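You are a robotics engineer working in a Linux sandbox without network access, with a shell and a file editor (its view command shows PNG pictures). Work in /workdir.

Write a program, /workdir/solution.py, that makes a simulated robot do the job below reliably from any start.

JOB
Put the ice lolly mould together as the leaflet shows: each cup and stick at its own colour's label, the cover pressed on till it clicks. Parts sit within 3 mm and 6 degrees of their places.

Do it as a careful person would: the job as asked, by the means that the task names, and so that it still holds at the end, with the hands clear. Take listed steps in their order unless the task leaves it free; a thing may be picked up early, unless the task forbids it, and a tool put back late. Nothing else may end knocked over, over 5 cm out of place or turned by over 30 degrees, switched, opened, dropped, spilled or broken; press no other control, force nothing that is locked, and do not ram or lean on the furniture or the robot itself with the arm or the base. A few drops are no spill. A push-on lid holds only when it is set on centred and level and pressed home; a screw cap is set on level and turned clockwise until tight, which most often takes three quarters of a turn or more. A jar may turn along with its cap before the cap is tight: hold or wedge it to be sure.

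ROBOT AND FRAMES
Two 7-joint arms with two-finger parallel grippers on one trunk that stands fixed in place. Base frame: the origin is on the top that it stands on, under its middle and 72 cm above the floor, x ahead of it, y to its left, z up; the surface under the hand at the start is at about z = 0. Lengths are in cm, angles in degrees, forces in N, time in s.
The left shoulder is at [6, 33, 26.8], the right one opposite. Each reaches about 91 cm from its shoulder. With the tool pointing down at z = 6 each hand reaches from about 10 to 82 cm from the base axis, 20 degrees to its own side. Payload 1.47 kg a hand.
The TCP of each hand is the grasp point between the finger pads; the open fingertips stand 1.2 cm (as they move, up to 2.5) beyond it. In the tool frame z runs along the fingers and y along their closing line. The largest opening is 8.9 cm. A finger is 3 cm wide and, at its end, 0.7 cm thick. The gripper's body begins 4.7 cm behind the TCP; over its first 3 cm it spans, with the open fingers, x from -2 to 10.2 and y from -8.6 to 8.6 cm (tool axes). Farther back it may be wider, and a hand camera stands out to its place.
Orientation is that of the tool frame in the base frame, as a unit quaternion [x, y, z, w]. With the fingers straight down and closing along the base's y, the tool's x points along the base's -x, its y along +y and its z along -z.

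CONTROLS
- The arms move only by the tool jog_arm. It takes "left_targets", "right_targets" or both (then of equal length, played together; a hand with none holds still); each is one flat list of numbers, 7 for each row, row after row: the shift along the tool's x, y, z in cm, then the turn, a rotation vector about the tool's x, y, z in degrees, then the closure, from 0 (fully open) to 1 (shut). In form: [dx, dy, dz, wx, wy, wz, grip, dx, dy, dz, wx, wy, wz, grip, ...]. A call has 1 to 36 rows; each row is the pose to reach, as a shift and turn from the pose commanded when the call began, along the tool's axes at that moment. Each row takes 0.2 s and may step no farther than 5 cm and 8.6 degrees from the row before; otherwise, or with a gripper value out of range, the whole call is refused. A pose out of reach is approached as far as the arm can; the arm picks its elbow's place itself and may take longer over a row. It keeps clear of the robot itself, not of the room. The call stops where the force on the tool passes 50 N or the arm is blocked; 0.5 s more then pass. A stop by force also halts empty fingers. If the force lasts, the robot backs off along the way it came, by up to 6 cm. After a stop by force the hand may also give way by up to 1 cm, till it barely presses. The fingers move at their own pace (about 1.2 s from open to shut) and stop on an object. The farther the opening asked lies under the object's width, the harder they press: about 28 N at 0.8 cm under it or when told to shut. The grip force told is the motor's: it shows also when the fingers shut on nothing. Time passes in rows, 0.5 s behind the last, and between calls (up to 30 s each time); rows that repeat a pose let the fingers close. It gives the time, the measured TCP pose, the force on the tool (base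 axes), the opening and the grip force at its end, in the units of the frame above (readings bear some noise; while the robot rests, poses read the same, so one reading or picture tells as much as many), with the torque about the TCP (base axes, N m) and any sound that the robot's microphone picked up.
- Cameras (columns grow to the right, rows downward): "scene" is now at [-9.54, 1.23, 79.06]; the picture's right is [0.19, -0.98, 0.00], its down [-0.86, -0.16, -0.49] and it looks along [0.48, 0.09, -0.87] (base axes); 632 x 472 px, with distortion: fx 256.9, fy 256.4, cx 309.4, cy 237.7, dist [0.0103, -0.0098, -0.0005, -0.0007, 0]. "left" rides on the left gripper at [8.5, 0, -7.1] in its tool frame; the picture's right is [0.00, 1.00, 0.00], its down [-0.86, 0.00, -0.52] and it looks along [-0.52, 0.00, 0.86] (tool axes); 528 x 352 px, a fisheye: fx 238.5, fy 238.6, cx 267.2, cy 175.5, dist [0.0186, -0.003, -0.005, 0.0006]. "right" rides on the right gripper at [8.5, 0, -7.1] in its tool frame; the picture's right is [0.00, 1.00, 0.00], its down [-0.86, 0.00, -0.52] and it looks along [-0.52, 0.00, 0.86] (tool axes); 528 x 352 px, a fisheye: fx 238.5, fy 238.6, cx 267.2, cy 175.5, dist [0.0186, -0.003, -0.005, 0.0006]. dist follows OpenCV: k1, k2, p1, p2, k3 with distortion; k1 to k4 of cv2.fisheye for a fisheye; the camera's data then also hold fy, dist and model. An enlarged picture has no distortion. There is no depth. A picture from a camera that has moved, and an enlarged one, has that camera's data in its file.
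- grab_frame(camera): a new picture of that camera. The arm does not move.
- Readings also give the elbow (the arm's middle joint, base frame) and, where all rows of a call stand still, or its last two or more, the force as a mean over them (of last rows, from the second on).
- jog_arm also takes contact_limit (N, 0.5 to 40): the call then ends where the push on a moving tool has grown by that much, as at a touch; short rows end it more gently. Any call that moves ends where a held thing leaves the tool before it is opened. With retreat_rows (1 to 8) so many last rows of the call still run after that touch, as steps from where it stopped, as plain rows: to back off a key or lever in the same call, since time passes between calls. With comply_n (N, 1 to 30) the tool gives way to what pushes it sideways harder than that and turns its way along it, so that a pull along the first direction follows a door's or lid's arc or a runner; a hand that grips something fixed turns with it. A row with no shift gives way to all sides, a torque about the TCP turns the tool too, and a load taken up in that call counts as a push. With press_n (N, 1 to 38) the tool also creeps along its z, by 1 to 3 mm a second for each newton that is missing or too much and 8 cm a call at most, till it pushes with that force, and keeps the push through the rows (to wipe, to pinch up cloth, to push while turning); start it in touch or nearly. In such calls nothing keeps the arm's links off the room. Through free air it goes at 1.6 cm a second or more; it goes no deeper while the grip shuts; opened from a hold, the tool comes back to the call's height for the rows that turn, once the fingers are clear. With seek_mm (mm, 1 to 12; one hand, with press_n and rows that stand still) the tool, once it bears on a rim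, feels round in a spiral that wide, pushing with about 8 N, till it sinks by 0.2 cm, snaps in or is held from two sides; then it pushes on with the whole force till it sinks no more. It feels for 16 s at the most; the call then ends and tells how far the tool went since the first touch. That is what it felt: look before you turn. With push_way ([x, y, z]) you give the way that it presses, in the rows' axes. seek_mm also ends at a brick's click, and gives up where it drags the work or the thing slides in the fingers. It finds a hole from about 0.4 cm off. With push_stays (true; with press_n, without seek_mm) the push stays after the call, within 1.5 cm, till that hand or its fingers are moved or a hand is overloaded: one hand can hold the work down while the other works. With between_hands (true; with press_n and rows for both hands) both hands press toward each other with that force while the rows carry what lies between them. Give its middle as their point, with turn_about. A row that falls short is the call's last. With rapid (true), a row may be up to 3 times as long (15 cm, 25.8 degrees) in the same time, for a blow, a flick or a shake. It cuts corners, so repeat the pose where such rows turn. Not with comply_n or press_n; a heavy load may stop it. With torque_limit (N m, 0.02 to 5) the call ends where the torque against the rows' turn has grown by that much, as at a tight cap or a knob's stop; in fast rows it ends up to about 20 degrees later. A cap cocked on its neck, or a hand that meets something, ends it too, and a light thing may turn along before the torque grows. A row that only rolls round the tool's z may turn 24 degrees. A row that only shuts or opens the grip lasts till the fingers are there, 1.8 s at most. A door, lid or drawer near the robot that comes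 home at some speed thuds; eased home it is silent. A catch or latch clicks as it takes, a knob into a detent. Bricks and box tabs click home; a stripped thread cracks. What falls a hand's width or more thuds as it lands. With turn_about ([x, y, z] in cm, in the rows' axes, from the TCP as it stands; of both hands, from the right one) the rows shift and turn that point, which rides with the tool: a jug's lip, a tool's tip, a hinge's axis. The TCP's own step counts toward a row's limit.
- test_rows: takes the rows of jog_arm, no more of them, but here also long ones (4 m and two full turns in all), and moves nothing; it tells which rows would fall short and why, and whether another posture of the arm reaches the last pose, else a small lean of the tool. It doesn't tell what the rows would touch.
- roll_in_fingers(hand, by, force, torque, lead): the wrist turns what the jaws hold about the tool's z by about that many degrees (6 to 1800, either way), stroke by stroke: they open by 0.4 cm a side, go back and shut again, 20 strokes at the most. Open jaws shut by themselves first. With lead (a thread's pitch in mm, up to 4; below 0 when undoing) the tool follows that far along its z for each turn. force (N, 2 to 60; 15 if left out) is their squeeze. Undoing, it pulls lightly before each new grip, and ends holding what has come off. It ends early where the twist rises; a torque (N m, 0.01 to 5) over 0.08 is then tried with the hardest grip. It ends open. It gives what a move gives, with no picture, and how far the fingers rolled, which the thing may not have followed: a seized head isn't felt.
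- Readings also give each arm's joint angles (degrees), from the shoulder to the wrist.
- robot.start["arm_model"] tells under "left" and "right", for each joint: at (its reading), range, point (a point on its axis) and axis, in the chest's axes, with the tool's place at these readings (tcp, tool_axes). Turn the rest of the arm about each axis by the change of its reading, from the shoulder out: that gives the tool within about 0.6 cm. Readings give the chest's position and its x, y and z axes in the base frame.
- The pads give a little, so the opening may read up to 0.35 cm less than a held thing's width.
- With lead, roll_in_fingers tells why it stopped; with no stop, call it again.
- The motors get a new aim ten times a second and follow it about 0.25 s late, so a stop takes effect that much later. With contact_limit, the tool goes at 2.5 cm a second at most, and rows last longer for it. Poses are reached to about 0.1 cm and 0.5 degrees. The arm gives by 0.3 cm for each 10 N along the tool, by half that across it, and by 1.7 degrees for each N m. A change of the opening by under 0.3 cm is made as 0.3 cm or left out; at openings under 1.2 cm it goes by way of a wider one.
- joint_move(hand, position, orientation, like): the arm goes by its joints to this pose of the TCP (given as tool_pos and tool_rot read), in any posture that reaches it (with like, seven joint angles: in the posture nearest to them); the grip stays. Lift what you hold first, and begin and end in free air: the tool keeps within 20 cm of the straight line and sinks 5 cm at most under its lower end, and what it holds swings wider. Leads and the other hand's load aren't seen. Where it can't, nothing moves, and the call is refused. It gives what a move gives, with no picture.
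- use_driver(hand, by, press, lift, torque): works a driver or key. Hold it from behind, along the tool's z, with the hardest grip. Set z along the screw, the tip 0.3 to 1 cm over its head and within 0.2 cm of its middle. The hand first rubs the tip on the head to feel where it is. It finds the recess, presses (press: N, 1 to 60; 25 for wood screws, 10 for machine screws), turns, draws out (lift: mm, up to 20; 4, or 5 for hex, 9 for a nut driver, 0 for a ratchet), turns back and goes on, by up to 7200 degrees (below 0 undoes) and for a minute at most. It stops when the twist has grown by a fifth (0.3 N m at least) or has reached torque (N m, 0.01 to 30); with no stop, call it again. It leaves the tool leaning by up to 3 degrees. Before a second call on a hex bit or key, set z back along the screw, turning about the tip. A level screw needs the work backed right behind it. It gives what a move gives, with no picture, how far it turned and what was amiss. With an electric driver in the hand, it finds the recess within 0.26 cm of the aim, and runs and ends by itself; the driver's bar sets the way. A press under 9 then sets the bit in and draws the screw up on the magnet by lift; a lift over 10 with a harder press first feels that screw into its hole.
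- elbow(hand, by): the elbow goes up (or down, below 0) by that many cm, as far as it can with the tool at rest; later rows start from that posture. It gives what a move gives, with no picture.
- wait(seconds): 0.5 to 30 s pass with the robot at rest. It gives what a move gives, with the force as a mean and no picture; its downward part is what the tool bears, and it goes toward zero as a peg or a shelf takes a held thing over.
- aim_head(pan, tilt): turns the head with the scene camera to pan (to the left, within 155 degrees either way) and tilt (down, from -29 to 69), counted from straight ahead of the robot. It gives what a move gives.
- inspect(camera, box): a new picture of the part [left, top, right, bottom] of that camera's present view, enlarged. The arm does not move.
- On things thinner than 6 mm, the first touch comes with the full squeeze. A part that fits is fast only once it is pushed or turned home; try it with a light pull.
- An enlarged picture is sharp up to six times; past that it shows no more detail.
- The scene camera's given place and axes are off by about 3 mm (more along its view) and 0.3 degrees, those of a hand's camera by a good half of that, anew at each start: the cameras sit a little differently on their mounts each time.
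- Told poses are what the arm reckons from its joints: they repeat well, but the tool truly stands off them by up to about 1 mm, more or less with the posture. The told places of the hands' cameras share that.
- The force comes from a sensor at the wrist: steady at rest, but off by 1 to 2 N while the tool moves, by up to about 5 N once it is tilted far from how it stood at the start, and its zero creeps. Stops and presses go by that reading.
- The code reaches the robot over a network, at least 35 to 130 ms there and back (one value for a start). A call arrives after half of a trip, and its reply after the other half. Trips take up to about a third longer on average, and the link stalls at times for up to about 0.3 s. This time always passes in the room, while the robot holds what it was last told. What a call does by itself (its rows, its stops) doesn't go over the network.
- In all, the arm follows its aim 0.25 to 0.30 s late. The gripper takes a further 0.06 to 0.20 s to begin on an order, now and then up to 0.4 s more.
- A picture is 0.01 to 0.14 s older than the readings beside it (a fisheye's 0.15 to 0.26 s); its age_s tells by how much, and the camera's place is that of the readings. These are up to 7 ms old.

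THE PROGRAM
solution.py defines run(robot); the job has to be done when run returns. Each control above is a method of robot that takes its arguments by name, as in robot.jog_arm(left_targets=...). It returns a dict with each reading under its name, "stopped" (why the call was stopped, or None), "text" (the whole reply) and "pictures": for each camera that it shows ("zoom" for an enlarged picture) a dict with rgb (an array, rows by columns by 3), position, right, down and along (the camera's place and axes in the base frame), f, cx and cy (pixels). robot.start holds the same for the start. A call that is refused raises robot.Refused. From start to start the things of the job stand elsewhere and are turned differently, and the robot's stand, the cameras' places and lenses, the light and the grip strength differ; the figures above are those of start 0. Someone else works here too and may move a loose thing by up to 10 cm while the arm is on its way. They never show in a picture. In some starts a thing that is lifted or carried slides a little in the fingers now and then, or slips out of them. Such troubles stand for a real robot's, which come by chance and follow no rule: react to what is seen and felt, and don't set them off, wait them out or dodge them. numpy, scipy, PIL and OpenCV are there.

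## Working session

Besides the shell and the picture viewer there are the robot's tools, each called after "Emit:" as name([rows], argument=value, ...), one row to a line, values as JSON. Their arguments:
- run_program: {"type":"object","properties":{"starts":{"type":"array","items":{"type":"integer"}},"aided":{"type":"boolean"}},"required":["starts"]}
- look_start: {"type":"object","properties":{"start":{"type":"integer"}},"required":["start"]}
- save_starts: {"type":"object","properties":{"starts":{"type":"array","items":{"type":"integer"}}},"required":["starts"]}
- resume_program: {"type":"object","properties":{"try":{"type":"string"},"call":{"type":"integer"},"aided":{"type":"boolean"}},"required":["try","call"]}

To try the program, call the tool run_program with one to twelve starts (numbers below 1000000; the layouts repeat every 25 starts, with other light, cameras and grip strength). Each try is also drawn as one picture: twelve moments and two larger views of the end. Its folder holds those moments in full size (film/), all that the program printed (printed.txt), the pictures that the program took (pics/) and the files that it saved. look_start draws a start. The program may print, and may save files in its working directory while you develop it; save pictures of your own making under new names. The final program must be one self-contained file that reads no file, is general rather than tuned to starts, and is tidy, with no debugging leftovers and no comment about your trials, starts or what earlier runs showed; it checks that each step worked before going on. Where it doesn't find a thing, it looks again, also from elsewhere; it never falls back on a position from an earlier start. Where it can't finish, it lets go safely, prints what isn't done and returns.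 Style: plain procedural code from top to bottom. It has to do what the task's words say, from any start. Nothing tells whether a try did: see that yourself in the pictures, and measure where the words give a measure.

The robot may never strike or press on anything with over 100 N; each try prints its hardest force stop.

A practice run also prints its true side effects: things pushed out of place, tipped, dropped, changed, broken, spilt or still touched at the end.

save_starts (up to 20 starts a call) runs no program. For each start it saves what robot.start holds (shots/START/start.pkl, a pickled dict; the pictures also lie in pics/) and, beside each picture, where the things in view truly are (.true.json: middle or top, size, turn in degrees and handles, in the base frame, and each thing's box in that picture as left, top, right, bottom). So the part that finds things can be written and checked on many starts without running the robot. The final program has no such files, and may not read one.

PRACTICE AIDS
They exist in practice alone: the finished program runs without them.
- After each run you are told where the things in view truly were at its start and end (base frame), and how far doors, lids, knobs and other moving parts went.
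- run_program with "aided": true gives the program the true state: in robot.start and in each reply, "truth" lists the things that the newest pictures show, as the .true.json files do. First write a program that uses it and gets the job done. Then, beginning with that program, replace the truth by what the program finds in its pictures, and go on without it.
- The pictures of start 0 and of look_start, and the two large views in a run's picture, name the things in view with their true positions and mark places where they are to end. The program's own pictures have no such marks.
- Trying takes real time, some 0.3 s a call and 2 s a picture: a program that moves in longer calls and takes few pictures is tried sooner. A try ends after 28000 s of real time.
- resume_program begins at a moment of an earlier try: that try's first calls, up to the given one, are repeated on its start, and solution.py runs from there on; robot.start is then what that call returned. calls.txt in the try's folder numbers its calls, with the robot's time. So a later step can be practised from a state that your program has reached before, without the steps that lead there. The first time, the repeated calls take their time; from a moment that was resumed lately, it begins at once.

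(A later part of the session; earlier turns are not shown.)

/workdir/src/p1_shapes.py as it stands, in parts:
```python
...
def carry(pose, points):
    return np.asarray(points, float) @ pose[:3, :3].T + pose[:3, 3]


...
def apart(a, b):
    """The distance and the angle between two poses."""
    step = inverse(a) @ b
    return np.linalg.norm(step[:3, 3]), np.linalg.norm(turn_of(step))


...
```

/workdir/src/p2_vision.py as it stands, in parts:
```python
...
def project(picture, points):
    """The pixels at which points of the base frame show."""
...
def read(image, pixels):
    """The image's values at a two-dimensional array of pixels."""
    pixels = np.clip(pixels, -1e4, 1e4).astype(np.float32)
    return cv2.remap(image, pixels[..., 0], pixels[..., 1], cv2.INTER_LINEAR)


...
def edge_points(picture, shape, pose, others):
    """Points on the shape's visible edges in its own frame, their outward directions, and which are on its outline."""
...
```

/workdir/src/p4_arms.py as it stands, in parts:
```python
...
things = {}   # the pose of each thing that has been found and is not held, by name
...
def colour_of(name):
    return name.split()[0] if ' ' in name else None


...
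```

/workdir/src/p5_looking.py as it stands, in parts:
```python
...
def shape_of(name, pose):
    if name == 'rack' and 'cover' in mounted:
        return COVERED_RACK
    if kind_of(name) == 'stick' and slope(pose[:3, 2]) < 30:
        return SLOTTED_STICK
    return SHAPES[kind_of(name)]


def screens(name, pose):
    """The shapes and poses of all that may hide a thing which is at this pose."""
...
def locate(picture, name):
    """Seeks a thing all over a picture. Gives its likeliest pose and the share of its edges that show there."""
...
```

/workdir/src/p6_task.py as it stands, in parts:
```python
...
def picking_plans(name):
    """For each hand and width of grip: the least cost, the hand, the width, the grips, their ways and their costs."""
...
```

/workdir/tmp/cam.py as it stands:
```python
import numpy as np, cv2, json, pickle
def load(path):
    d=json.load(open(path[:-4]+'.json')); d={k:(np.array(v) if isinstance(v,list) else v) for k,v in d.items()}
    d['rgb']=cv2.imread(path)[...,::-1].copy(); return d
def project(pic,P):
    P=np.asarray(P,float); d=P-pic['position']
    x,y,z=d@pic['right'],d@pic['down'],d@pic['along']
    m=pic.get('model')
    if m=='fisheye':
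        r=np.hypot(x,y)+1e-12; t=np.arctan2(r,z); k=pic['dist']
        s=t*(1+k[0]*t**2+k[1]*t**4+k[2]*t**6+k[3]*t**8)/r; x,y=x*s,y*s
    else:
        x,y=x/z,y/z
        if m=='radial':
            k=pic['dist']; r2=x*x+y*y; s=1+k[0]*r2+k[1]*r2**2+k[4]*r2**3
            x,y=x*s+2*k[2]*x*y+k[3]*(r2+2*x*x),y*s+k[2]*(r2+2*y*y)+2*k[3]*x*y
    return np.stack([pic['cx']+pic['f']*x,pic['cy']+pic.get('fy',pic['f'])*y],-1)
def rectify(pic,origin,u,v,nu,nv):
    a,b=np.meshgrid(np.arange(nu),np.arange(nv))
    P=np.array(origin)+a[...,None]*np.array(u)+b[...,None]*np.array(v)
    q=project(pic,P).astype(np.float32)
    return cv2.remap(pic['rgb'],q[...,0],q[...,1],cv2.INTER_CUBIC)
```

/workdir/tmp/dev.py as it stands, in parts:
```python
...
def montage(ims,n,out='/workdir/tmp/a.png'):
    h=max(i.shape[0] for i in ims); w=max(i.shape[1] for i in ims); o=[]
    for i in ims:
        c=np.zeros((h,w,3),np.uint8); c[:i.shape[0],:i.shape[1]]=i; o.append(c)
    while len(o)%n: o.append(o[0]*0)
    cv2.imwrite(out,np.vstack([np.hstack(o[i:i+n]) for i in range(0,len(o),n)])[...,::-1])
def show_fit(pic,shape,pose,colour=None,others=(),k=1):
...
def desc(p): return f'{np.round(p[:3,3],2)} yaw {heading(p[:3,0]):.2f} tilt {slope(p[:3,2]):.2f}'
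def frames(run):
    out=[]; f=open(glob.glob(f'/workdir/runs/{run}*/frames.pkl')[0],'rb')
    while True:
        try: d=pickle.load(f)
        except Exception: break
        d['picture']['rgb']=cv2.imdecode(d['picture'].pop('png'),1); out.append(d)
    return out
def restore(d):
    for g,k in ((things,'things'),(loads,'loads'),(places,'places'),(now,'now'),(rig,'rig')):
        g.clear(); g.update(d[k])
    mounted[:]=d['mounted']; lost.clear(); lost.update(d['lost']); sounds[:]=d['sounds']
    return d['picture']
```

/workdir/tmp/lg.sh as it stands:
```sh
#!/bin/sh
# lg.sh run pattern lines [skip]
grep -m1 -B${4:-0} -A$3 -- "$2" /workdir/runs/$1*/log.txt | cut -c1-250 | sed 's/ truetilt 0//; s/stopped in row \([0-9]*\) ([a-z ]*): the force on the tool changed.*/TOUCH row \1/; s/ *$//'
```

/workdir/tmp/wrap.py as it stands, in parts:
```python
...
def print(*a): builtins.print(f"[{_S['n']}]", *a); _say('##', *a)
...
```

Emit:
run_program(starts=[0,1,4,15,16,17,18,19,20,21,22,23], aided=true)

```text
start 0: the program ran to its end; ended at 355 s after 221 calls; force stops 0; side effects: none; picture: runs/016_start0/film.png
truly, at the start (base frame, cm): ice lolly rack middle [39.6, 9.4, 4.7], turned -15.0 degrees; orange lolly cup middle [30.8, 51.3, 3.8], turned 3.0 degrees; orange lolly stick middle [49.6, -16.6, 5.2], turned -85.0 degrees; green lolly cup middle [35.7, 40.4, 3.8], turned 168.0 degrees; green lolly stick middle [26.2, -8.2, 1.6], turned 28.0 degrees; purple lolly cup middle [26.6, 35.5, 3.8], turned 107.0 degrees; purple lolly stick middle [50.0, -21.6, 5.2], turned -85.0 degrees; yellow lolly cup middle [48.7, 35.9, 3.8], turned 180.0 degrees; yellow lolly stick middle [49.2, -11.6, 5.2], turned -85.0 degrees; lolly mould cover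 middle [16.4, 15.6, 1.0], turned 89.0 degrees; wooden drying stand middle [49.4, -14.1, 2.9], turned -85.0 degrees; leaflet middle [64.3, 22.3, 13.3], turned -89.0 degrees
truly, at the end (base frame, cm): ice lolly rack middle [40.2, 9.3, 4.7], turned -15.0 degrees; orange lolly cup middle [33.5, 11.1, 4.6], turned -15.0 degrees; orange lolly stick middle [33.5, 11.2, 8.4], turned -15.0 degrees; green lolly cup middle [37.9, 9.9, 4.6], turned 164.0 degrees; green lolly stick middle [38.0, 9.9, 8.4], turned 165.0 degrees; purple lolly cup middle [42.4, 8.7, 4.6], turned 165.0 degrees; purple lolly stick middle [42.4, 8.7, 8.4], turned -16.0 degrees; yellow lolly cup middle [46.8, 7.5, 4.6], turned 165.0 degrees; yellow lolly stick middle [46.8, 7.4, 8.4], turned -16.0 degrees; lolly mould cover middle [40.2, 9.3, 8.0], turned -16.0 degrees
[221] mounted 9 pictures 59 real 514 sim 354.6

start 1: the program ran to its end; ended at 389 s after 240 calls; force stops 0; side effects: none; picture: runs/016_start1/film.png
truly, at the start (base frame, cm): ice lolly rack middle [38.1, 9.7, 4.7], turned 87.0 degrees; orange lolly cup middle [35.3, 41.9, 3.8], turned 11.0 degrees; orange lolly stick middle [37.5, -18.1, 5.2], turned -83.0 degrees; green lolly cup middle [43.6, 28.3, 3.8], turned 158.0 degrees; green lolly stick middle [36.2, -8.1, 5.2], turned -83.0 degrees; purple lolly cup middle [26.0, 26.4, 3.8], turned -37.0 degrees; purple lolly stick middle [50.5, -33.7, 1.6], turned 53.0 degrees; yellow lolly cup middle [39.4, 52.9, 3.8], turned -43.0 degrees; yellow lolly stick middle [36.8, -13.1, 5.2], turned -83.0 degrees; lolly mould cover middle [19.7, 9.5, 1.0], turned 110.0 degrees; wooden drying stand middle [37.2, -15.6, 2.9], turned -83.0 degrees;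 leaflet middle [62.3, 11.4, 13.3], turned -91.0 degrees
truly, at the end (base frame, cm): ice lolly rack middle [38.2, 9.3, 4.7], turned 87.0 degrees; orange lolly cup middle [37.7, 2.4, 4.6], turned -93.0 degrees; orange lolly stick middle [37.8, 2.4, 8.4], turned -92.0 degrees; green lolly cup middle [38.0, 7.0, 4.6], turned 87.0 degrees; green lolly stick middle [38.1, 7.0, 8.4], turned -93.0 degrees; purple lolly cup middle [38.3, 11.6, 4.6], turned -93.0 degrees; purple lolly stick middle [38.3, 11.6, 8.4], turned 87.0 degrees; yellow lolly cup middle [38.6, 16.1, 4.6], turned -93.0 degrees; yellow lolly stick middle [38.5, 16.2, 8.4], turned -93.0 degrees; lolly mould cover middle [38.2, 9.3, 8.0], turned -93.0 degrees
[107] Trying again: the fingers closed to 4.55 cm on the cover.
[111] Trying again: the cover or a thing near it has been moved.
[240] mounted 9 pictures 64 real 564 sim 389.4

start 4: the program ran to its end; ended at 345 s after 207 calls; force stops 0; side effects: none; picture: runs/016_start4/film.png
truly, at the start (base frame, cm): ice lolly rack middle [37.4, 20.0, 4.7], turned -80.0 degrees; orange lolly cup middle [24.7, 31.9, 3.8], turned 154.0 degrees; orange lolly stick middle [45.9, -14.3, 5.2], turned -90.0 degrees; green lolly cup middle [49.0, 19.3, 3.8], turned -160.0 degrees; green lolly stick middle [45.8, -4.3, 5.2], turned -90.0 degrees; purple lolly cup middle [34.1, 39.0, 3.8], turned 14.0 degrees; purple lolly stick middle [45.9, -19.3, 5.2], turned -90.0 degrees; yellow lolly cup middle [47.8, 37.3, 3.8], turned 91.0 degrees; yellow lolly stick middle [45.9, -9.3, 5.2], turned -90.0 degrees; lolly mould cover middle [15.2, 10.5, 1.0], turned -114.0 degrees; wooden drying stand middle [45.9, -11.8, 2.9], turned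 -90.0 degrees; leaflet middle [63.9, 15.9, 13.3], turned -89.0 degrees
truly, at the end (base frame, cm): ice lolly rack middle [37.7, 19.7, 4.7], turned -80.0 degrees; orange lolly cup middle [36.5, 26.4, 4.6], turned 100.0 degrees; orange lolly stick middle [36.4, 26.4, 8.4], turned -80.0 degrees; green lolly cup middle [37.3, 22.0, 4.6], turned -80.0 degrees; green lolly stick middle [37.4, 21.9, 8.4], turned -79.0 degrees; purple lolly cup middle [38.1, 17.3, 4.6], turned -80.0 degrees; purple lolly stick middle [38.0, 17.4, 8.4], turned -80.0 degrees; yellow lolly cup middle [39.0, 12.8, 4.6], turned 100.0 degrees; yellow lolly stick middle [38.8, 12.9, 8.4], turned -80.0 degrees; lolly mould cover middle [37.7, 19.7, 8.0], turned -80.0 degrees
[207] mounted 9 pictures 58 real 481 sim 344.6

start 15: the program ran to its end; ended at 351 s after 226 calls; force stops 0; side effects: none; picture: runs/016_start15/film.png
truly, at the start (base frame, cm): ice lolly rack middle [41.6, 15.4, 4.7], turned -92.0 degrees; orange lolly cup middle [41.8, 52.4, 3.8], turned 169.0 degrees; orange lolly stick middle [48.2, -15.0, 5.2], turned -116.0 degrees; green lolly cup middle [41.2, 36.4, 3.8], turned 160.0 degrees; green lolly stick middle [52.6, -6.1, 5.2], turned -116.0 degrees; purple lolly cup middle [26.9, 30.0, 3.8], turned -30.0 degrees; purple lolly stick middle [45.9, -19.5, 5.2], turned -116.0 degrees; yellow lolly cup middle [51.6, 49.4, 3.8], turned -124.0 degrees; yellow lolly stick middle [50.4, -10.6, 5.2], turned -116.0 degrees; lolly mould cover middle [18.0, 19.1, 1.0], turned 7.0 degrees; wooden drying stand middle [49.3, -12.8, 2.9], turned -116.0 degrees; leaflet middle [62.6, 23.7, 13.3], turned -91.0 degrees
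truly, at the end (base frame, cm): ice lolly rack middle [41.7, 15.4, 4.7], turned -92.0 degrees; orange lolly cup middle [41.8, 22.3, 4.6], turned 88.0 degrees; orange lolly stick middle [42.0, 22.3, 8.4], turned -92.0 degrees; green lolly cup middle [41.7, 17.7, 4.6], turned 88.0 degrees; green lolly stick middle [41.8, 17.7, 8.4], turned -92.0 degrees; purple lolly cup middle [41.6, 13.0, 4.6], turned -91.0 degrees; purple lolly stick middle [41.7, 13.2, 8.4], turned -92.0 degrees; yellow lolly cup middle [41.5, 8.5, 4.6], turned -92.0 degrees; yellow lolly stick middle [41.4, 8.5, 8.4], turned -91.0 degrees; lolly mould cover middle [41.7, 15.4, 8.0], turned -92.0 degrees
[226] mounted 9 pictures 58 real 505 sim 350.8

start 16: the program ran to its end; ended at 386 s after 226 calls; force stops 0; side effects: none; picture: runs/016_start16/film.png
truly, at the start (base frame, cm): ice lolly rack middle [42.9, 9.2, 4.7], turned 105.0 degrees; orange lolly cup middle [38.6, 50.4, 3.8], turned -137.0 degrees; orange lolly stick middle [39.5, -19.5, 5.2], turned -90.0 degrees; green lolly cup middle [29.6, 26.7, 3.8], turned 144.0 degrees; green lolly stick middle [39.5, -9.5, 5.2], turned -90.0 degrees; purple lolly cup middle [36.1, 37.2, 3.8], turned 66.0 degrees; purple lolly stick middle [33.0, -32.2, 1.6], turned -171.0 degrees; yellow lolly cup middle [48.5, 32.6, 3.8], turned -43.0 degrees; yellow lolly stick middle [39.5, -14.5, 5.2], turned -90.0 degrees; lolly mould cover middle [20.8, 3.8, 1.0], turned -155.0 degrees; wooden drying stand middle [39.5, -17.0, 2.9], turned -90.0 degrees; leaflet middle [64.6, 8.6, 13.3], turned -89.0 degrees
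truly, at the end (base frame, cm): ice lolly rack middle [43.0, 8.8, 4.7], turned 105.0 degrees; orange lolly cup middle [44.8, 2.1, 4.6], turned 105.0 degrees; orange lolly stick middle [44.8, 2.2, 8.4], turned -75.0 degrees; green lolly cup middle [43.6, 6.5, 4.6], turned 105.0 degrees; green lolly stick middle [43.6, 6.5, 8.4], turned -75.0 degrees; purple lolly cup middle [42.4, 11.0, 4.6], turned 105.0 degrees; purple lolly stick middle [42.4, 11.0, 8.4], turned 106.0 degrees; yellow lolly cup middle [41.3, 15.4, 4.6], turned -75.0 degrees; yellow lolly stick middle [41.2, 15.4, 8.4], turned -74.0 degrees; lolly mould cover middle [43.0, 8.8, 8.0], turned -75.0 degrees
[226] mounted 9 pictures 61 real 538 sim 385.7

start 17: the program ran to its end; ended at 356 s after 221 calls; force stops 0; side effects: none; picture: runs/016_start17/film.png
truly, at the start (base frame, cm): ice lolly rack middle [35.1, 8.9, 4.7], turned -90.0 degrees; orange lolly cup middle [46.0, 45.0, 3.8], turned 121.0 degrees; orange lolly stick middle [41.8, -22.6, 5.2], turned -74.0 degrees; green lolly cup middle [46.2, 25.0, 3.8], turned 151.0 degrees; green lolly stick middle [39.1, -13.0, 5.2], turned -74.0 degrees; purple lolly cup middle [28.3, 31.1, 3.8], turned -162.0 degrees; purple lolly stick middle [53.6, -35.3, 1.6], turned -3.0 degrees; yellow lolly cup middle [52.0, 33.8, 3.8], turned 104.0 degrees; yellow lolly stick middle [40.5, -17.8, 5.2], turned -74.0 degrees; lolly mould cover middle [19.8, 10.4, 1.0], turned 56.0 degrees; leaflet middle [64.4, 5.5, 13.3], turned -89.0 degrees; wooden drying stand middle [41.2, -20.2, 2.9], turned -74.0 degrees
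truly, at the end (base frame, cm): ice lolly rack middle [35.4, 8.6, 4.7], turned -90.0 degrees; orange lolly cup middle [35.4, 15.5, 4.6], turned 90.0 degrees; orange lolly stick middle [35.3, 15.4, 8.4], turned -90.0 degrees; green lolly cup middle [35.4, 10.9, 4.6], turned 90.0 degrees; green lolly stick middle [35.3, 10.9, 8.4], turned -90.0 degrees; purple lolly cup middle [35.4, 6.3, 4.6], turned 90.0 degrees; purple lolly stick middle [35.4, 6.3, 8.4], turned 90.0 degrees; yellow lolly cup middle [35.5, 1.7, 4.6], turned 90.0 degrees; yellow lolly stick middle [35.4, 1.7, 8.4], turned -90.0 degrees; lolly mould cover middle [35.4, 8.6, 8.0], turned 90.0 degrees
[221] mounted 9 pictures 59 real 504 sim 355.5

start 18: the program ran to its end; ended at 429 s after 255 calls; force stops 0; side effects: none; picture: runs/016_start18/film.png
truly, at the start (base frame, cm): ice lolly rack middle [41.0, 14.7, 4.7], turned 90.0 degrees; orange lolly cup middle [23.3, 47.0, 3.8], turned 139.0 degrees; orange lolly stick middle [41.3, -13.8, 5.2], turned -83.0 degrees; green lolly cup middle [30.2, 29.3, 3.8], turned -141.0 degrees; green lolly stick middle [40.0, -3.9, 5.2], turned -83.0 degrees; purple lolly cup middle [22.7, 37.6, 3.8], turned -5.0 degrees; purple lolly stick middle [41.9, -18.8, 5.2], turned -83.0 degrees; yellow lolly cup middle [38.3, 43.8, 3.8], turned -109.0 degrees; yellow lolly stick middle [40.6, -8.8, 5.2], turned -83.0 degrees; lolly mould cover middle [19.2, 11.8, 1.0], turned -49.0 degrees; wooden drying stand middle [40.9, -11.3, 2.9], turned -83.0 degrees; leaflet middle [58.3, 8.3, 13.3], turned -90.0 degrees
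truly, at the end (base frame, cm): ice lolly rack middle [41.1, 14.7, 4.7], turned 90.0 degrees; orange lolly cup middle [41.1, 7.8, 4.6], turned 90.0 degrees; orange lolly stick middle [41.1, 7.8, 8.4], turned -90.0 degrees; green lolly cup middle [41.1, 12.4, 4.6], turned -90.0 degrees; green lolly stick middle [41.1, 12.4, 8.4], turned -91.0 degrees; purple lolly cup middle [41.1, 16.9, 4.6], turned -90.0 degrees; purple lolly stick middle [41.1, 17.0, 8.4], turned -90.0 degrees; yellow lolly cup middle [41.1, 21.6, 4.6], turned -90.0 degrees; yellow lolly stick middle [41.1, 21.6, 8.4], turned -90.0 degrees; lolly mould cover middle [41.1, 14.7, 8.0], turned -90.0 degrees
[136] Trying again: neither hand can get at the cover.
[255] mounted 9 pictures 73 real 607 sim 428.5

start 19: the program ran to its end; ended at 391 s after 239 calls; force stops 0; side effects: none; picture: runs/016_start19/film.png
truly, at the start (base frame, cm): ice lolly rack middle [39.2, -4.5, 4.7], turned 87.0 degrees; orange lolly cup middle [37.2, 25.6, 3.8], turned -107.0 degrees; orange lolly stick middle [31.7, -32.1, 1.6], turned 173.0 degrees; green lolly cup middle [44.8, 14.1, 3.8], turned 108.0 degrees; green lolly stick middle [41.9, -24.2, 5.2], turned -70.0 degrees; purple lolly cup middle [20.7, 11.1, 3.8], turned 92.0 degrees; purple lolly stick middle [45.5, -52.6, 1.6], turned -5.0 degrees; yellow lolly cup middle [30.6, 36.6, 3.8], turned -121.0 degrees; yellow lolly stick middle [43.6, -28.9, 5.2], turned -70.0 degrees; lolly mould cover middle [17.5, -9.2, 1.0], turned 78.0 degrees; leaflet middle [64.5, -1.3, 13.3], turned -90.0 degrees; wooden drying stand middle [44.4, -31.3, 2.9], turned -70.0 degrees
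truly, at the end (base frame, cm): ice lolly rack middle [39.2, -4.9, 4.7], turned 87.0 degrees; orange lolly cup middle [38.9, -11.9, 4.6], turned -93.0 degrees; orange lolly stick middle [38.8, -11.8, 8.4], turned -93.0 degrees; green lolly cup middle [39.1, -7.3, 4.6], turned 87.0 degrees; green lolly stick middle [39.1, -7.3, 8.4], turned -93.0 degrees; purple lolly cup middle [39.3, -2.7, 4.6], turned 87.0 degrees; purple lolly stick middle [39.4, -2.7, 8.4], turned 87.0 degrees; yellow lolly cup middle [39.6, 1.9, 4.6], turned 87.0 degrees; yellow lolly stick middle [39.5, 2.0, 8.4], turned -93.0 degrees; lolly mould cover middle [39.2, -4.9, 8.0], turned 87.0 degrees
[239] mounted 9 pictures 62 real 539 sim 391.4

start 20: the program ran to its end; ended at 366 s after 226 calls; force stops 0; side effects: none; picture: runs/016_start20/film.png
truly, at the start (base frame, cm): ice lolly rack middle [39.4, -3.3, 4.7], turned -88.0 degrees; orange lolly cup middle [23.8, 28.8, 3.8], turned -148.0 degrees; orange lolly stick middle [36.1, -32.5, 5.2], turned -109.0 degrees; green lolly cup middle [41.3, 17.5, 3.8], turned -168.0 degrees; green lolly stick middle [39.4, -23.1, 5.2], turned -109.0 degrees; purple lolly cup middle [33.7, 21.5, 3.8], turned -130.0 degrees; purple lolly stick middle [36.8, -46.3, 1.6], turned -176.0 degrees; yellow lolly cup middle [52.5, 28.6, 3.8], turned -107.0 degrees; yellow lolly stick middle [37.8, -27.8, 5.2], turned -109.0 degrees; lolly mould cover middle [23.8, -7.4, 1.0], turned -85.0 degrees; leaflet middle [58.7, -13.1, 13.3], turned -96.0 degrees; wooden drying stand middle [37.0, -30.2, 2.9], turned -109.0 degrees
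truly, at the end (base frame, cm): ice lolly rack middle [39.6, -3.9, 4.7], turned -88.0 degrees; orange lolly cup middle [39.4, 3.0, 4.6], turned 92.0 degrees; orange lolly stick middle [39.5, 3.0, 8.4], turned -87.0 degrees; green lolly cup middle [39.5, -1.6, 4.6], turned 92.0 degrees; green lolly stick middle [39.5, -1.6, 8.4], turned -89.0 degrees; purple lolly cup middle [39.6, -6.2, 4.6], turned -88.0 degrees; purple lolly stick middle [39.7, -6.2, 8.4], turned 91.0 degrees; yellow lolly cup middle [39.7, -10.8, 4.6], turned -88.0 degrees; yellow lolly stick middle [39.8, -10.8, 8.4], turned -88.0 degrees; lolly mould cover middle [39.6, -3.9, 8.0], turned -88.0 degrees
[226] mounted 9 pictures 59 real 514 sim 366.2

start 21: the program ran to its end; ended at 394 s after 247 calls; force stops 0; side effects: none; picture: runs/016_start21/film.png
truly, at the start (base frame, cm): ice lolly rack middle [40.4, 15.0, 4.7], turned -93.0 degrees; orange lolly cup middle [24.7, 49.6, 3.8], turned -167.0 degrees; orange lolly stick middle [38.7, -13.0, 5.2], turned -68.0 degrees; green lolly cup middle [37.1, 35.8, 3.8], turned -86.0 degrees; green lolly stick middle [34.9, -3.8, 5.2], turned -68.0 degrees; purple lolly cup middle [36.8, 43.8, 3.8], turned 68.0 degrees; purple lolly stick middle [50.3, -27.4, 1.6], turned -137.0 degrees; yellow lolly cup middle [51.2, 49.2, 3.8], turned 130.0 degrees; yellow lolly stick middle [36.8, -8.4, 5.2], turned -68.0 degrees; lolly mould cover middle [19.1, 13.7, 1.0], turned 140.0 degrees; wooden drying stand middle [37.7, -10.7, 2.9], turned -68.0 degrees; leaflet middle [64.6, 18.4, 13.3], turned -90.0 degrees
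truly, at the end (base frame, cm): ice lolly rack middle [40.8, 14.6, 4.7], turned -93.0 degrees; orange lolly cup middle [41.2, 21.4, 4.6], turned 87.0 degrees; orange lolly stick middle [41.2, 21.5, 8.4], turned -93.0 degrees; green lolly cup middle [40.9, 16.8, 4.6], turned -93.0 degrees; green lolly stick middle [41.0, 16.8, 8.4], turned -93.0 degrees; purple lolly cup middle [40.7, 12.2, 4.6], turned 87.0 degrees; purple lolly stick middle [40.8, 12.3, 8.4], turned 87.0 degrees; yellow lolly cup middle [40.5, 7.6, 4.6], turned 87.0 degrees; yellow lolly stick middle [40.5, 7.6, 8.4], turned -93.0 degrees; lolly mould cover middle [40.8, 14.6, 8.0], turned 87.0 degrees
[247] mounted 9 pictures 65 real 559 sim 394.1

start 22: the program ran to its end; ended at 414 s after 253 calls; force stops 0; side effects: none; picture: runs/016_start22/film.png
truly, at the start (base frame, cm): ice lolly rack middle [42.2, -6.2, 4.7], turned -90.0 degrees; orange lolly cup middle [27.8, 23.4, 3.8], turned 32.0 degrees; orange lolly stick middle [23.5, -35.1, 1.6], turned 150.0 degrees; green lolly cup middle [37.5, 12.8, 3.8], turned -47.0 degrees; green lolly stick middle [40.1, -26.4, 5.2], turned -92.0 degrees; purple lolly cup middle [23.0, 16.2, 3.8], turned 97.0 degrees; purple lolly stick middle [39.6, -41.3, 5.2], turned -92.0 degrees; yellow lolly cup middle [40.4, 29.7, 3.8], turned 27.0 degrees; yellow lolly stick middle [39.9, -31.3, 5.2], turned -92.0 degrees; lolly mould cover middle [18.6, 1.9, 1.0], turned -160.0 degrees; wooden drying stand middle [39.8, -33.8, 2.9], turned -92.0 degrees; leaflet middle [62.7, -9.1, 13.3], turned -89.0 degrees
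truly, at the end (base frame, cm): ice lolly rack middle [42.3, -6.6, 4.7], turned -89.0 degrees; orange lolly cup middle [42.2, 0.3, 4.6], turned 91.0 degrees; orange lolly stick middle [42.1, 0.4, 8.4], turned -89.0 degrees; green lolly cup middle [42.3, -4.3, 4.6], turned -89.0 degrees; green lolly stick middle [42.2, -4.2, 8.4], turned -90.0 degrees; purple lolly cup middle [42.3, -8.9, 4.6], turned 91.0 degrees; purple lolly stick middle [42.3, -8.8, 8.4], turned -90.0 degrees; yellow lolly cup middle [42.4, -13.5, 4.6], turned 91.0 degrees; yellow lolly stick middle [42.3, -13.5, 8.4], turned -90.0 degrees; lolly mould cover middle [42.3, -6.6, 8.0], turned -89.0 degrees
[20] Trying again: the yellow cup has slipped out of the fingers.
[253] mounted 9 pictures 68 real 602 sim 414.0

start 23: the program ran to its end; ended at 394 s after 252 calls; force stops 0; side effects: none; picture: runs/016_start23/film.png
truly, at the start (base frame, cm): ice lolly rack middle [39.9, 18.0, 4.7], turned -92.0 degrees; orange lolly cup middle [27.4, 40.8, 3.8], turned -75.0 degrees; orange lolly stick middle [39.1, -11.9, 5.2], turned -82.0 degrees; green lolly cup middle [49.5, 24.8, 3.8], turned -21.0 degrees; green lolly stick middle [37.8, -2.0, 5.2], turned -82.0 degrees; purple lolly cup middle [24.7, 30.9, 3.8], turned 91.0 degrees; purple lolly stick middle [33.5, -28.5, 1.6], turned 38.0 degrees; yellow lolly cup middle [48.7, 46.7, 3.8], turned 12.0 degrees; yellow lolly stick middle [38.4, -6.9, 5.2], turned -82.0 degrees; lolly mould cover middle [19.8, 14.2, 1.0], turned -110.0 degrees; wooden drying stand middle [38.8, -9.4, 2.9], turned -82.0 degrees; leaflet middle [63.9, 17.0, 13.3], turned -90.0 degrees
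truly, at the end (base frame, cm): ice lolly rack middle [40.2, 17.7, 4.7], turned -92.0 degrees; orange lolly cup middle [40.5, 24.6, 4.6], turned -92.0 degrees; orange lolly stick middle [40.5, 24.6, 8.4], turned -92.0 degrees; green lolly cup middle [40.3, 20.0, 4.6], turned -92.0 degrees; green lolly stick middle [40.4, 20.1, 8.4], turned -91.0 degrees; purple lolly cup middle [40.1, 15.4, 4.6], turned 87.0 degrees; purple lolly stick middle [40.2, 15.5, 8.4], turned -92.0 degrees; yellow lolly cup middle [40.0, 10.8, 4.6], turned -92.0 degrees; yellow lolly stick middle [39.9, 10.9, 8.4], turned -92.0 degrees; lolly mould cover middle [40.2, 17.7, 8.0], turned -92.0 degrees
[252] mounted 9 pictures 64 real 554 sim 394.4
```

```bash
cd /workdir && cp -r src src_016; ls runs/016_start1; cat > tmp/moves.py <<'EOF'
exec(open('/workdir/tmp/dev.py').read())
import re
for run in sorted(sum([glob.glob(f'/workdir/runs/{a}*') for a in sys.argv[1:]],[])):
    r=run.split('/')[-1]; f=open(run+'/frames.pkl','rb'); last={}; out=[]
    while True:
        try: d=pickle.load(f)
        except Exception: break
        held=[n for n,_ in d['loads'].values()]
        for n,p in d['truth'].items():
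            if n in held or n in d['mounted']: last.pop(n,None); continue
            if n in last and apart(p,last[n][0])[0]>0.25 and (n in('rack','wood stand','leaflet') or n in d['things']):
                out.append(f"{n}[{last[n][1]}-{d['n']}|m{len(d['mounted'])}]{(p-last[n][0])[:2,3].round(1)}{apart(p,last[n][0])[1]:.0f}deg")
            last[n]=p,d['n']
    print(r,' '.join(out))
EOF
python tmp/moves.py 016; grep -h REFUSED runs/016*/log.txt | cut -c1-170
```

```text
calls.txt
film
film.png
frames.pkl
log.txt
pics
printed.txt
solution.py
start.pkl
016_start0 
016_start1 cover[103-111|m4][-4.9 -7.8]1deg
016_start15 
016_start16 
016_start17 
016_start18 
016_start19 
016_start20 
016_start21 
016_start22 
016_start23 
016_start4 
98 REFUSED joint_move right [6, -28, 25, 26, -22, 120, -147] -> [8, -39, 53, 18, -44, 108, -149] [ -9.1 -24.9  90.9] ed: it found no way there; nothing moved
36 REFUSED joint_move right [-1, -10, 27, 47, 36, 128, -58] -> [-5, -6, 55, 65, 73, 121, 34] [ 3.1  6.2 67.9] ed: it found no way there; nothing moved
```

```bash
cd /workdir && tmp/lg.sh 016_start1/ "mount cover" 32 | cut -c1-190; tmp/lg.sh 016_start18 "mount cover" 12 | cut -c1-190
```

```text
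--- mount cover
--- pick_up cover
## Trying again: neither hand can get at the cover.
--- mount cover
--- survey cover
137 t233 joint_move left (51.60 26.73 41.14 yaw 118.2 tilt 179.7) w 7.44 F [0.1, 0.0, -0.2] q [17, -1, -9, 88, 0, 93, 126] dq 11
138 t234 joint_move left (35.65 43.84 61.11 yaw 146.4 tilt 179.8) w 7.44 F [0.0, -0.3, -0.2] q [2, 0, -23, 45, 0, 135, 126] dq 23
139 picture #41 scene zoom f 677
      locate rack (40.31 14.81 0.01 yaw -89.3 tilt 0.0) share 0.76 err -0.69 0.21 0.01 ang 0.7 1.4s
      locate cover (18.71 11.94 -0.00 yaw -49.1 tilt 0.0) share 0.92 err -0.49 0.14 -0.00 ang 0.1 0.3s
      locate yellow stick (40.34 -8.68 0.52 yaw 96.9 tilt 0.0) share 0.98 err -0.26 0.12 -0.08 ang 0.1 0.2s
      locate purple stick (41.47 -18.54 0.60 yaw 96.7 tilt 0.0) share 0.98 err -0.43 0.26 -0.00 ang 0.3 0.2s
      locate green stick (39.52 -3.68 0.60 yaw 96.9 tilt 0.0) share 1.00 err -0.48 0.22 -0.00 ang 0.1 0.2sgrep: /workdir/runs/016_start1/*/log.txt: No such file or directory
```

```bash
cd /workdir && grep -A30 -m1 "mount cover" runs/016_start1/log.txt | cut -c1-190; cat > tmp/t1.py <<'EOF'
exec(open('/workdir/tmp/dev.py').read())
for run in ['016_start0','016_start20']:
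    last=None
    for d in frames(run):
        p=d['truth'].get('rack')
        if p is not None and (last is None or apart(p,last)[0]>.05): print(d['n'],len(d['mounted']),[n for n,_ in d['loads'].values()],desc(p)); last=p
EOF
python tmp/t1.py
```

```text
--- mount cover
--- pick_up cover
99 t168 joint_move left (19.81 9.75 16.46 yaw -70.7 tilt 179.8) w 7.45 F [0.0, 0.0, -0.3] q [57, -37, 2, 160, 2, 57, -13] dq 1  
100 t169 jog_arm left (19.80 9.76 16.45 yaw -70.6 tilt 179.9) w 7.45 F [-0.2, 0.1, -0.1] q [57, -37, 2, 160, 2, 57, -13]   
101 picture #31 left wide f 238
      locate cover (19.80 9.70 0.00 yaw -70.3 tilt 0.0) share 0.89 err 0.10 0.20 0.00 ang 0.3 truetilt 0 1.0s
      locate rack (38.35 9.64 -0.03 yaw -92.2 tilt 0.0) share 0.77 err 0.35 0.24 -0.03 ang 0.8 truetilt 0 0.6s
102 t171 jog_arm left (19.76 9.76 13.03 yaw -70.0 tilt 179.9) w 7.45 F [-0.2, 0.0, 0.0] q [57, -33, 2, 164, 2, 49, -12]   
103 picture #32 left zoom f 388
      refit cover (19.80 9.66 0.06 yaw -70.1 tilt 0.0) share 0.97 moved 0.07 0.2 err 0.10 0.16 0.06 ang 0.1 truetilt 0
104 t172 jog_arm left (19.76 9.64 13.03 yaw -70.0 tilt 179.8) w 7.45 F [-0.4, 0.0, 0.0] q [57, -33, 2, 164, 2, 49, -12]   
105 t177 jog_arm left (19.78 9.66 3.03 yaw -70.0 tilt 179.9) w 7.45 F [-0.2, -0.1, 0.2] q [56, -11, 4, 169, 2, 22, -12] guarded  
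106 t178 jog_arm left (19.80 9.63 3.08 yaw -70.2 tilt 179.9) w 4.55 F [-0.4, 0.3, 0.7] q [56, -11, 4, 169, 2, 22, -12]   
107 t180 jog_arm left (19.80 9.63 3.08 yaw -70.2 tilt 179.9) w 7.55 F [-0.3, 0.0, -0.1] q [56, -11, 4, 169, 2, 22, -12]   
## Trying again: the fingers closed to 4.55 cm on the cover.
108 t182 jog_arm left (19.79 9.62 16.23 yaw -70.2 tilt 179.9) w 7.55 F [-0.4, 0.2, -0.2] q [56, -37, 3, 160, 2, 56, -13]   
--- mount cover
--- pick_up cover
109 t185 joint_move left (19.78 9.69 16.52 yaw -70.2 tilt 179.9) w 7.55 F [-0.5, 0.0, -0.1] q [59, -37, 0, 160, 0, 57, -11] dq 1  
110 t186 jog_arm left (19.77 9.68 16.51 yaw -70.2 tilt 179.9) w 7.55 F [-0.5, 0.0, 0.0] q [59, -37, 1, 160, 1, 57, -11]   
111 picture #33 left wide f 238
      locate cover (14.90 1.79 0.01 yaw -70.9 tilt 0.0) share 0.87 err 0.10 0.09 0.01 ang 0.1 truetilt 0 0.6s
## Trying again: the cover or a thing near it has been moved.
--- mount cover
--- pick_up cover
112 t193 joint_move left (15.90 -1.06 16.45 yaw -70.7 tilt 179.8) w 7.55 F [0.0, 0.2, -0.4] q [63, -18, 10, 146, 4, 52, 0] dq 1  
113 t194 jog_arm left (15.93 -1.06 16.46 yaw -70.7 tilt 179.9) w 7.55 F [-0.4, 0.0, 0.0] q [63, -18, 10, 146, 4, 52, 0]   
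114 picture #34 left wide f 238
      locate cover (14.91 1.81 0.00 yaw -70.9 tilt 0.0) share 0.84 err 0.11 0.11 0.00 ang 0.1 truetilt 0 0.5s
115 t196 jog_arm left (15.94 -1.00 13.01 yaw -70.7 tilt 179.9) w 7.55 F [-0.4, -0.1, 0.2] q [63, -14, 11, 149, 4, 45, 0]   
116 picture #35 left zoom f 445
6 0 [] [39.6  9.4  0. ] yaw -15.00 tilt 0.00
31 0 [] [39.7  9.4  0. ] yaw -15.00 tilt 0.00
52 1 [] [39.8  9.4  0. ] yaw -15.00 tilt 0.00
72 2 [] [40.   9.4  0. ] yaw -15.00 tilt 0.00
94 3 [] [40.1  9.3  0. ] yaw -15.00 tilt 0.00
121 4 [] [40.2  9.2  0. ] yaw -15.00 tilt 0.00
216 8 [] [40.2  9.3  0. ] yaw -15.00 tilt 0.00
6 0 [] [39.4 -3.3  0. ] yaw -88.00 tilt 0.00
30 0 [] [39.4 -3.5  0. ] yaw -88.00 tilt 0.00
71 2 [] [39.4 -3.7  0. ] yaw -88.00 tilt 0.00
95 3 [] [39.5 -3.8  0. ] yaw -89.00 tilt 0.00
179 6 [] [39.6 -3.9  0. ] yaw -88.00 tilt 0.00
```

```bash
cd /workdir && grep -A48 -m1 "mount cover" runs/016_start18/log.txt | grep -v "stick" | cut -c1-170 | tail -28; cat > tmp/t1.py <<'EOF'
exec(open('/workdir/tmp/dev.py').read())
F=frames('016_start18'); d=[d for d in F if d['n']<=136][-1]; restore(d)
for k,v in things.items(): print(k,desc(v))
print([(round(p[0],1),p[1]) for p in picking_plans('cover')])
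EOF
python tmp/t1.py
```

```text
      locate cover (18.71 11.94 -0.00 yaw -49.1 tilt 0.0) share 0.92 err -0.49 0.14 -0.00 ang 0.1 truetilt 0 0.3s
      locate wood stand (40.61 -11.15 -0.05 yaw -82.6 tilt 0.0) share 0.84  0.3s
140 picture #42 scene zoom f 658
      locate rack (40.37 14.79 0.01 yaw -89.8 tilt 0.0) share 0.84 err -0.63 0.19 0.01 ang 0.2 truetilt 0 0.5s
      locate cover (18.74 11.95 -0.01 yaw -49.3 tilt 0.0) share 0.91 err -0.46 0.15 -0.01 ang 0.3 truetilt 0 0.4s
      locate wood stand (40.63 -11.14 -0.06 yaw -82.6 tilt 0.0) share 0.92  0.2s
141 picture #43 scene zoom f 707
      locate rack (40.72 14.81 -0.02 yaw -89.7 tilt 0.0) share 0.77 err -0.28 0.21 -0.02 ang 0.3 truetilt 0 0.9s
      locate cover (18.73 11.95 -0.01 yaw -49.3 tilt 0.0) share 0.92 err -0.47 0.15 -0.01 ang 0.3 truetilt 0 0.5s
      locate wood stand (42.64 3.24 0.00 yaw -89.1 tilt 0.0) share 0.35  0.2s
--- pick_up cover
142 t246 joint_move left (33.44 17.33 61.08 yaw 96.5 tilt 179.8) w 7.44 F [0.1, -0.1, 0.0] q [27, 0, 3, 46, 0, 135, 126] dq 3 off [ 0.08  0.13 -0.03] [-0.  -0.2  0.1]  
143 t249 joint_move right (43.91 -25.41 62.86 yaw 59.1 tilt 160.1) w 8.88 F [0.7, 0.2, -0.2] q [7, -9, 3, 62, 1, 107, -47] dq 3  
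144 t251 joint_move right (42.65 0.80 41.05 yaw 3.5 tilt 169.8) w 8.88 F [0.2, -0.2, -0.3] q [28, -3, 14, 93, 1, 80, 38] dq 14  
145 t254 joint_move right (18.69 11.97 16.45 yaw -49.0 tilt 179.7) w 8.88 F [-0.2, 0.0, -0.3] q [66, 4, 8, 123, -1, 53, 124] dq 7  
146 t255 jog_arm right (18.71 11.97 16.44 yaw -48.9 tilt 179.9) w 7.6 F [-0.1, -0.1, -0.3] q [66, 4, 8, 123, -1, 53, 124]   
147 picture #44 right wide f 238
      locate cover (19.34 11.92 -0.01 yaw -49.5 tilt 0.0) share 0.82 err 0.14 0.12 -0.01 ang 0.5 truetilt 0 0.5s
148 t257 jog_arm right (19.36 11.90 13.01 yaw -49.4 tilt 179.9) w 7.6 F [-0.1, 0.1, -0.2] q [65, 7, 8, 126, -2, 47, 124]   
149 picture #45 right zoom f 387
      refit cover (19.30 11.95 0.00 yaw -49.4 tilt 0.0) share 0.94 moved 0.05 0.1 err 0.10 0.15 0.00 ang 0.4 truetilt 0
150 t258 jog_arm right (19.34 11.99 13.03 yaw -49.4 tilt 179.9) w 7.6 F [0.2, 0.3, -0.5] q [66, 7, 8, 125, -2, 47, 124]   
151 t263 jog_arm right (19.29 11.96 2.92 yaw -49.5 tilt 179.9) w 7.6 F [0.0, 0.0, -0.6] q [71, 20, 3, 129, -2, 32, 124] guarded  
152 t264 jog_arm right (19.29 11.97 2.96 yaw -49.5 tilt 179.9) w 5.59 F [-0.4, 0.0, 0.4] q [71, 20, 3, 129, -2, 32, 124]   
153 t266 jog_arm right (19.32 11.93 17.49 yaw -49.5 tilt 179.9) w 5.59 F [-0.2, 0.1, -1.2] q [70, 3, 4, 122, 0, 55, 123]   
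--- put_in right
154 t268 joint_move left (37.59 30.51 61.10 yaw 121.3 tilt 180.0) w 7.44 F [0.1, -0.3, 0.0] q [14, 0, -9, 45, 0, 135, 126] dq 11 off [0.11 0.21 0.01] [-0.1  0.   0.1]  
155 t270 joint_move left (35.69 43.69 61.16 yaw 146.2 tilt 179.9) w 7.44 F [0.2, -0.1, -0.2] q [1, 0, -21, 44, 0, 135, 126] dq 21  
leaflet [57.83  8.52  0.  ] yaw -89.17 tilt 0.01
rack [4.110e+01 1.471e+01 3.000e-02] yaw -90.00 tilt 0.01
cover [ 41.04 -10.52  -0.  ] yaw -81.66 tilt 0.00
yellow stick [40.34 -8.66  0.54] yaw 97.63 tilt 0.02
purple stick [ 41.74 -18.55   0.59] yaw 96.56 tilt 0.00
green stick [39.52 -3.68  0.6 ] yaw 96.95 tilt 0.01
orange stick [ 40.96 -13.61   0.59] yaw 95.82 tilt 0.01
wood stand [ 4.062e+01 -1.114e+01 -4.000e-02] yaw -82.57 tilt 0.00
yellow cup [41.1  21.61  0.82] yaw -90.00 tilt 0.01
purple cup [41.1  17.01  0.82] yaw -90.00 tilt 0.01
green cup [41.1  12.41  0.83] yaw -90.00 tilt 0.01
orange cup [41.11  7.78  0.74] yaw 90.03 tilt 0.22
[(np.float64(inf), 'left'), (np.float64(inf), 'right'), (np.float64(inf), 'left'), (np.float64(inf), 'right'), (np.float64(inf), 'left'), (np.float64(inf), 'right')]
```

```bash
cd /workdir && grep -B3 "locate cover" runs/016_start18/log.txt | grep "cover\|picture" | head -12 | cut -c1-170; echo; python - <<'EOF'
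import re,glob
for f in sorted(glob.glob('/workdir/runs/01[56]*/log.txt')):
    pic=''
    for l in open(f):
        if ' picture #' in l: pic=l.strip()
        m=re.search(r'locate (.*?) \(.*share ([\d.]+) err (\S+) (\S+) (\S+) ang (\S+)',l)
        if m and float(m[2])>0.5 and (abs(float(m[3]))+abs(float(m[4]))>2.0 or float(m[6])>15): print(f.split('/')[-2],pic,l.strip()[:140])
EOF
```

```text
      locate cover (18.71 11.94 -0.00 yaw -49.1 tilt 0.0) share 0.91 err -0.49 0.14 -0.00 ang 0.1 truetilt 0 0.4s
      locate cover (18.74 11.95 -0.01 yaw -49.3 tilt 0.0) share 0.90 err -0.46 0.15 -0.01 ang 0.3 truetilt 0 0.5s
      locate cover (18.73 11.95 -0.01 yaw -49.3 tilt 0.0) share 0.92 err -0.47 0.15 -0.01 ang 0.3 truetilt 0 0.6s
      locate cover (18.72 11.94 -0.01 yaw -49.1 tilt 0.0) share 0.93 err -0.48 0.14 -0.01 ang 0.1 truetilt 0 0.3s
      locate cover (18.75 11.95 -0.02 yaw -49.3 tilt 0.0) share 0.89 err -0.45 0.15 -0.02 ang 0.3 truetilt 0 0.7s
      locate cover (18.73 11.95 -0.00 yaw -49.3 tilt 0.0) share 0.92 err -0.47 0.15 -0.00 ang 0.3 truetilt 0 0.4s
      locate cover (19.10 11.89 -0.03 yaw -49.4 tilt 0.0) share 0.95 err -0.10 0.09 -0.03 ang 0.4 truetilt 0 0.2s
      locate cover (19.16 11.97 -0.05 yaw -49.4 tilt 0.0) share 0.94 err -0.04 0.17 -0.05 ang 0.4 truetilt 0 0.3s
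      locate cover (19.10 11.89 -0.03 yaw -49.4 tilt 0.0) share 0.00 err -0.10 0.09 -0.03 ang 0.4 truetilt 0 0.1s
      locate cover (19.21 11.87 -0.05 yaw -49.5 tilt 0.0) share 0.99 err 0.01 0.07 -0.05 ang 0.5 truetilt 0 0.5s
      locate cover (19.21 11.73 -0.06 yaw -49.5 tilt 0.0) share 0.90 err 0.01 -0.07 -0.06 ang 0.5 truetilt 0 0.3s
      locate cover (19.21 11.87 -0.05 yaw -49.5 tilt 0.0) share 0.00 err 0.01 0.07 -0.05 ang 0.5 truetilt 0 0.1s

015_start13 6 picture #1 scene zoom f 727 locate cover (45.22 -13.93 0.00 yaw -12.2 tilt 0.0) share 0.53 err 17.92 -16.73 0.00 ang 74.8 truetilt 0 0.8s
015_start13 6 picture #1 scene zoom f 727 locate orange stick (31.00 -31.76 0.60 yaw 56.5 tilt 0.0) share 0.58 err -1.40 1.04 -0.00 ang 3.5 truetilt 0 1.0s
015_start3 8 picture #2 scene zoom f 676 locate orange cup (40.47 60.56 1.16 yaw -142.8 tilt 85.4) share 0.79 err 0.43 1.43 -2.70 ang 85.5 truetilt 0 1.3s
015_start5 44 picture #14 scene zoom f 676 locate purple cup (44.83 29.28 2.11 yaw 78.9 tilt 84.1) share 0.95 err -0.25 -0.51 -0.00 ang 113.0 truetilt 84 0.3s
015_start5 45 picture #15 scene zoom f 739 locate purple cup (44.82 29.27 2.11 yaw 79.2 tilt 84.1) share 0.91 err -0.25 -0.51 -0.01 ang 112.9 truetilt 84 0.2s
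015_start5 50 picture #16 left wide f 238 locate purple cup (45.40 29.31 2.06 yaw 78.3 tilt 84.1) share 0.86 err 0.31 -0.52 -0.05 ang 113.4 truetilt 84 0.3s
015_start6 6 picture #1 scene zoom f 615 locate cover (26.74 -6.24 0.00 yaw -136.9 tilt 0.0) share 0.60 err 11.94 -26.84 0.00 ang 5.1 truetilt 0 1.0s
015_start7 145 picture #51 left wide f 238 locate rack (37.05 14.27 0.20 yaw -92.3 tilt 0.0) share 0.53 err 0.55 -1.63 0.20 ang 1.3 truetilt 0 0.3s
015_start8 9 picture #3 scene zoom f 738 locate orange stick (27.14 44.68 0.60 yaw 7.9 tilt 0.0) share 0.61 err -16.67 61.48 -0.00 ang 88.1 truetilt 0 0.4s
015_start8 189 picture #49 scene zoom f 689 locate green stick (24.67 2.94 2.73 yaw -91.0 tilt 104.3) share 0.93 err 0.10 1.06 -0.01 ang 151.7 truetilt 104 0.2s
015_start8 190 picture #50 scene zoom f 680 locate green stick (24.69 2.92 2.73 yaw -91.3 tilt 104.3) share 0.93 err 0.09 1.04 -0.01 ang 151.7 truetilt 104 0.2s
015_start8 191 picture #51 scene zoom f 738 locate green stick (24.72 2.92 2.73 yaw -92.6 tilt 104.3) share 1.00 err 0.03 1.04 -0.01 ang 151.7 truetilt 104 0.1s
015_start8 196 picture #52 left wide f 238 locate green stick (24.62 2.68 2.71 yaw -90.2 tilt 104.3) share 0.94 err 0.10 0.80 -0.03 ang 151.7 truetilt 104 0.2s
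015_start9 68 picture #20 scene zoom f 676 locate green cup (39.00 21.59 1.14 yaw -175.4 tilt 85.4) share 0.87 err -0.57 0.01 -0.06 ang 170.4 truetilt 85 0.2s
015_start9 69 picture #21 scene zoom f 694 locate green cup (39.01 21.56 1.13 yaw -175.7 tilt 85.4) share 0.89 err -0.56 0.00 -0.07 ang 170.4 truetilt 85 0.2s
015_start9 69 picture #21 scene zoom f 694 locate orange stick (22.73 33.02 0.60 yaw 135.7 tilt 0.0) share 0.55 err -20.27 68.82 -0.00 ang 31.7 truetilt 0 0.1s
015_start9 73 picture #22 right wide f 238 locate green cup (38.51 21.68 1.12 yaw -175.7 tilt 85.4) share 0.98 err -1.06 0.12 -0.08 ang 170.4 truetilt 85 0.3s
016_start1 8 picture #2 scene zoom f 674 locate yellow stick (35.63 49.35 0.60 yaw 133.7 tilt 0.0) share 0.95 err -1.17 62.45 -0.00 ang 36.7 truetilt 0 0.6s
016_start17 5 picture #2 scene zoom f 677 locate orange cup (51.09 48.16 2.11 yaw -58.4 tilt 84.1) share 0.59 err 1.53 0.97 -1.66 ang 84.1 truetilt 0 0.2s
016_start18 48 picture #17 left wide f 238 locate purple stick (22.47 36.32 0.60 yaw 92.1 tilt 0.0) share 1.00 err -19.43 55.12 -0.00 ang 4.9 truetilt 0 0.2s
016_start18 74 picture #22 left wide f 238 locate cover (47.51 -17.56 -0.01 yaw -60.8 tilt 0.0) share 0.72 err 28.31 -29.36 -0.01 ang 11.8 truetilt 0 0.2s
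016_start18 97 picture #29 left wide f 238 locate cover (41.04 -10.52 -0.00 yaw -81.7 tilt 0.0) share 0.85 err 21.84 -22.32 -0.00 ang 32.7 truetilt 0 0.3s
016_start20 7 picture #2 scene zoom f 675 locate orange cup (24.46 29.09 7.60 yaw 30.6 tilt 180.0) share 0.51 err 0.66 0.29 -0.80 ang 180.0 truetilt 0 0.1s
```

```bash
cd /workdir && cat > tmp/t1.py <<'EOF'
exec(open('/workdir/tmp/dev.py').read())
ims=[]
for run,k,name in [('016_start1',2,'yellow stick'),('016_start18',17,'purple stick'),('016_start18',29,'cover'),('015_start3',2,'orange cup'),('015_start8',3,'orange stick'),('015_start6',1,'cover')]:
    p=restore(frames(run+'/')[k-1] if 0 else [d for d in frames(run)][k-1]); pose,share=locate(p,name)
    if pose is None: print(run,None); continue
    n=len(edge_points(p,shape_of(name,pose),pose,screens(name,pose))[0]); print(run,name,share,n,desc(pose))
    im=show_fit(p,shape_of(name,pose),pose,colour_of(name),screens(name,pose),2)
    c=project(p,carry(pose,[0,0,5*(name!='cover')]))*2; ims.append(cv2.getRectSubPix(im,(460,400),tuple(map(float,np.clip(c,[230,200],np.array(im.shape[1::-1])-[230,200])))))
montage(ims,3)
EOF
sed -i "s#glob.glob(f'/workdir/runs/{run}\*/frames.pkl')\[0\]#sorted(glob.glob(f'/workdir/runs/{run}*/frames.pkl'))[0]#" tmp/dev.py; python tmp/t1.py
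```

```text
016_start1 yellow stick 0.9473684210526315 19 [35.63 49.35  0.6 ] yaw 133.74 tilt 0.00
016_start18 purple stick 1.0 22 [22.47 36.32  0.6 ] yaw 92.09 tilt 0.01
016_start18 cover 0.8055555555555556 144 [ 1.942e+01  1.205e+01 -1.000e-02] yaw -49.22 tilt 0.00
015_start3 orange cup 0.6585365853658537 41 [34.4  55.03  1.15] yaw 47.12 tilt 85.41
015_start8 orange stick 0.6129032258064516 29 [27.14 44.68  0.6 ] yaw 7.94 tilt 0.00
015_start6 cover 0.5988700564971752 177 [26.74 -6.24  0.  ] yaw -136.91 tilt 0.00
```

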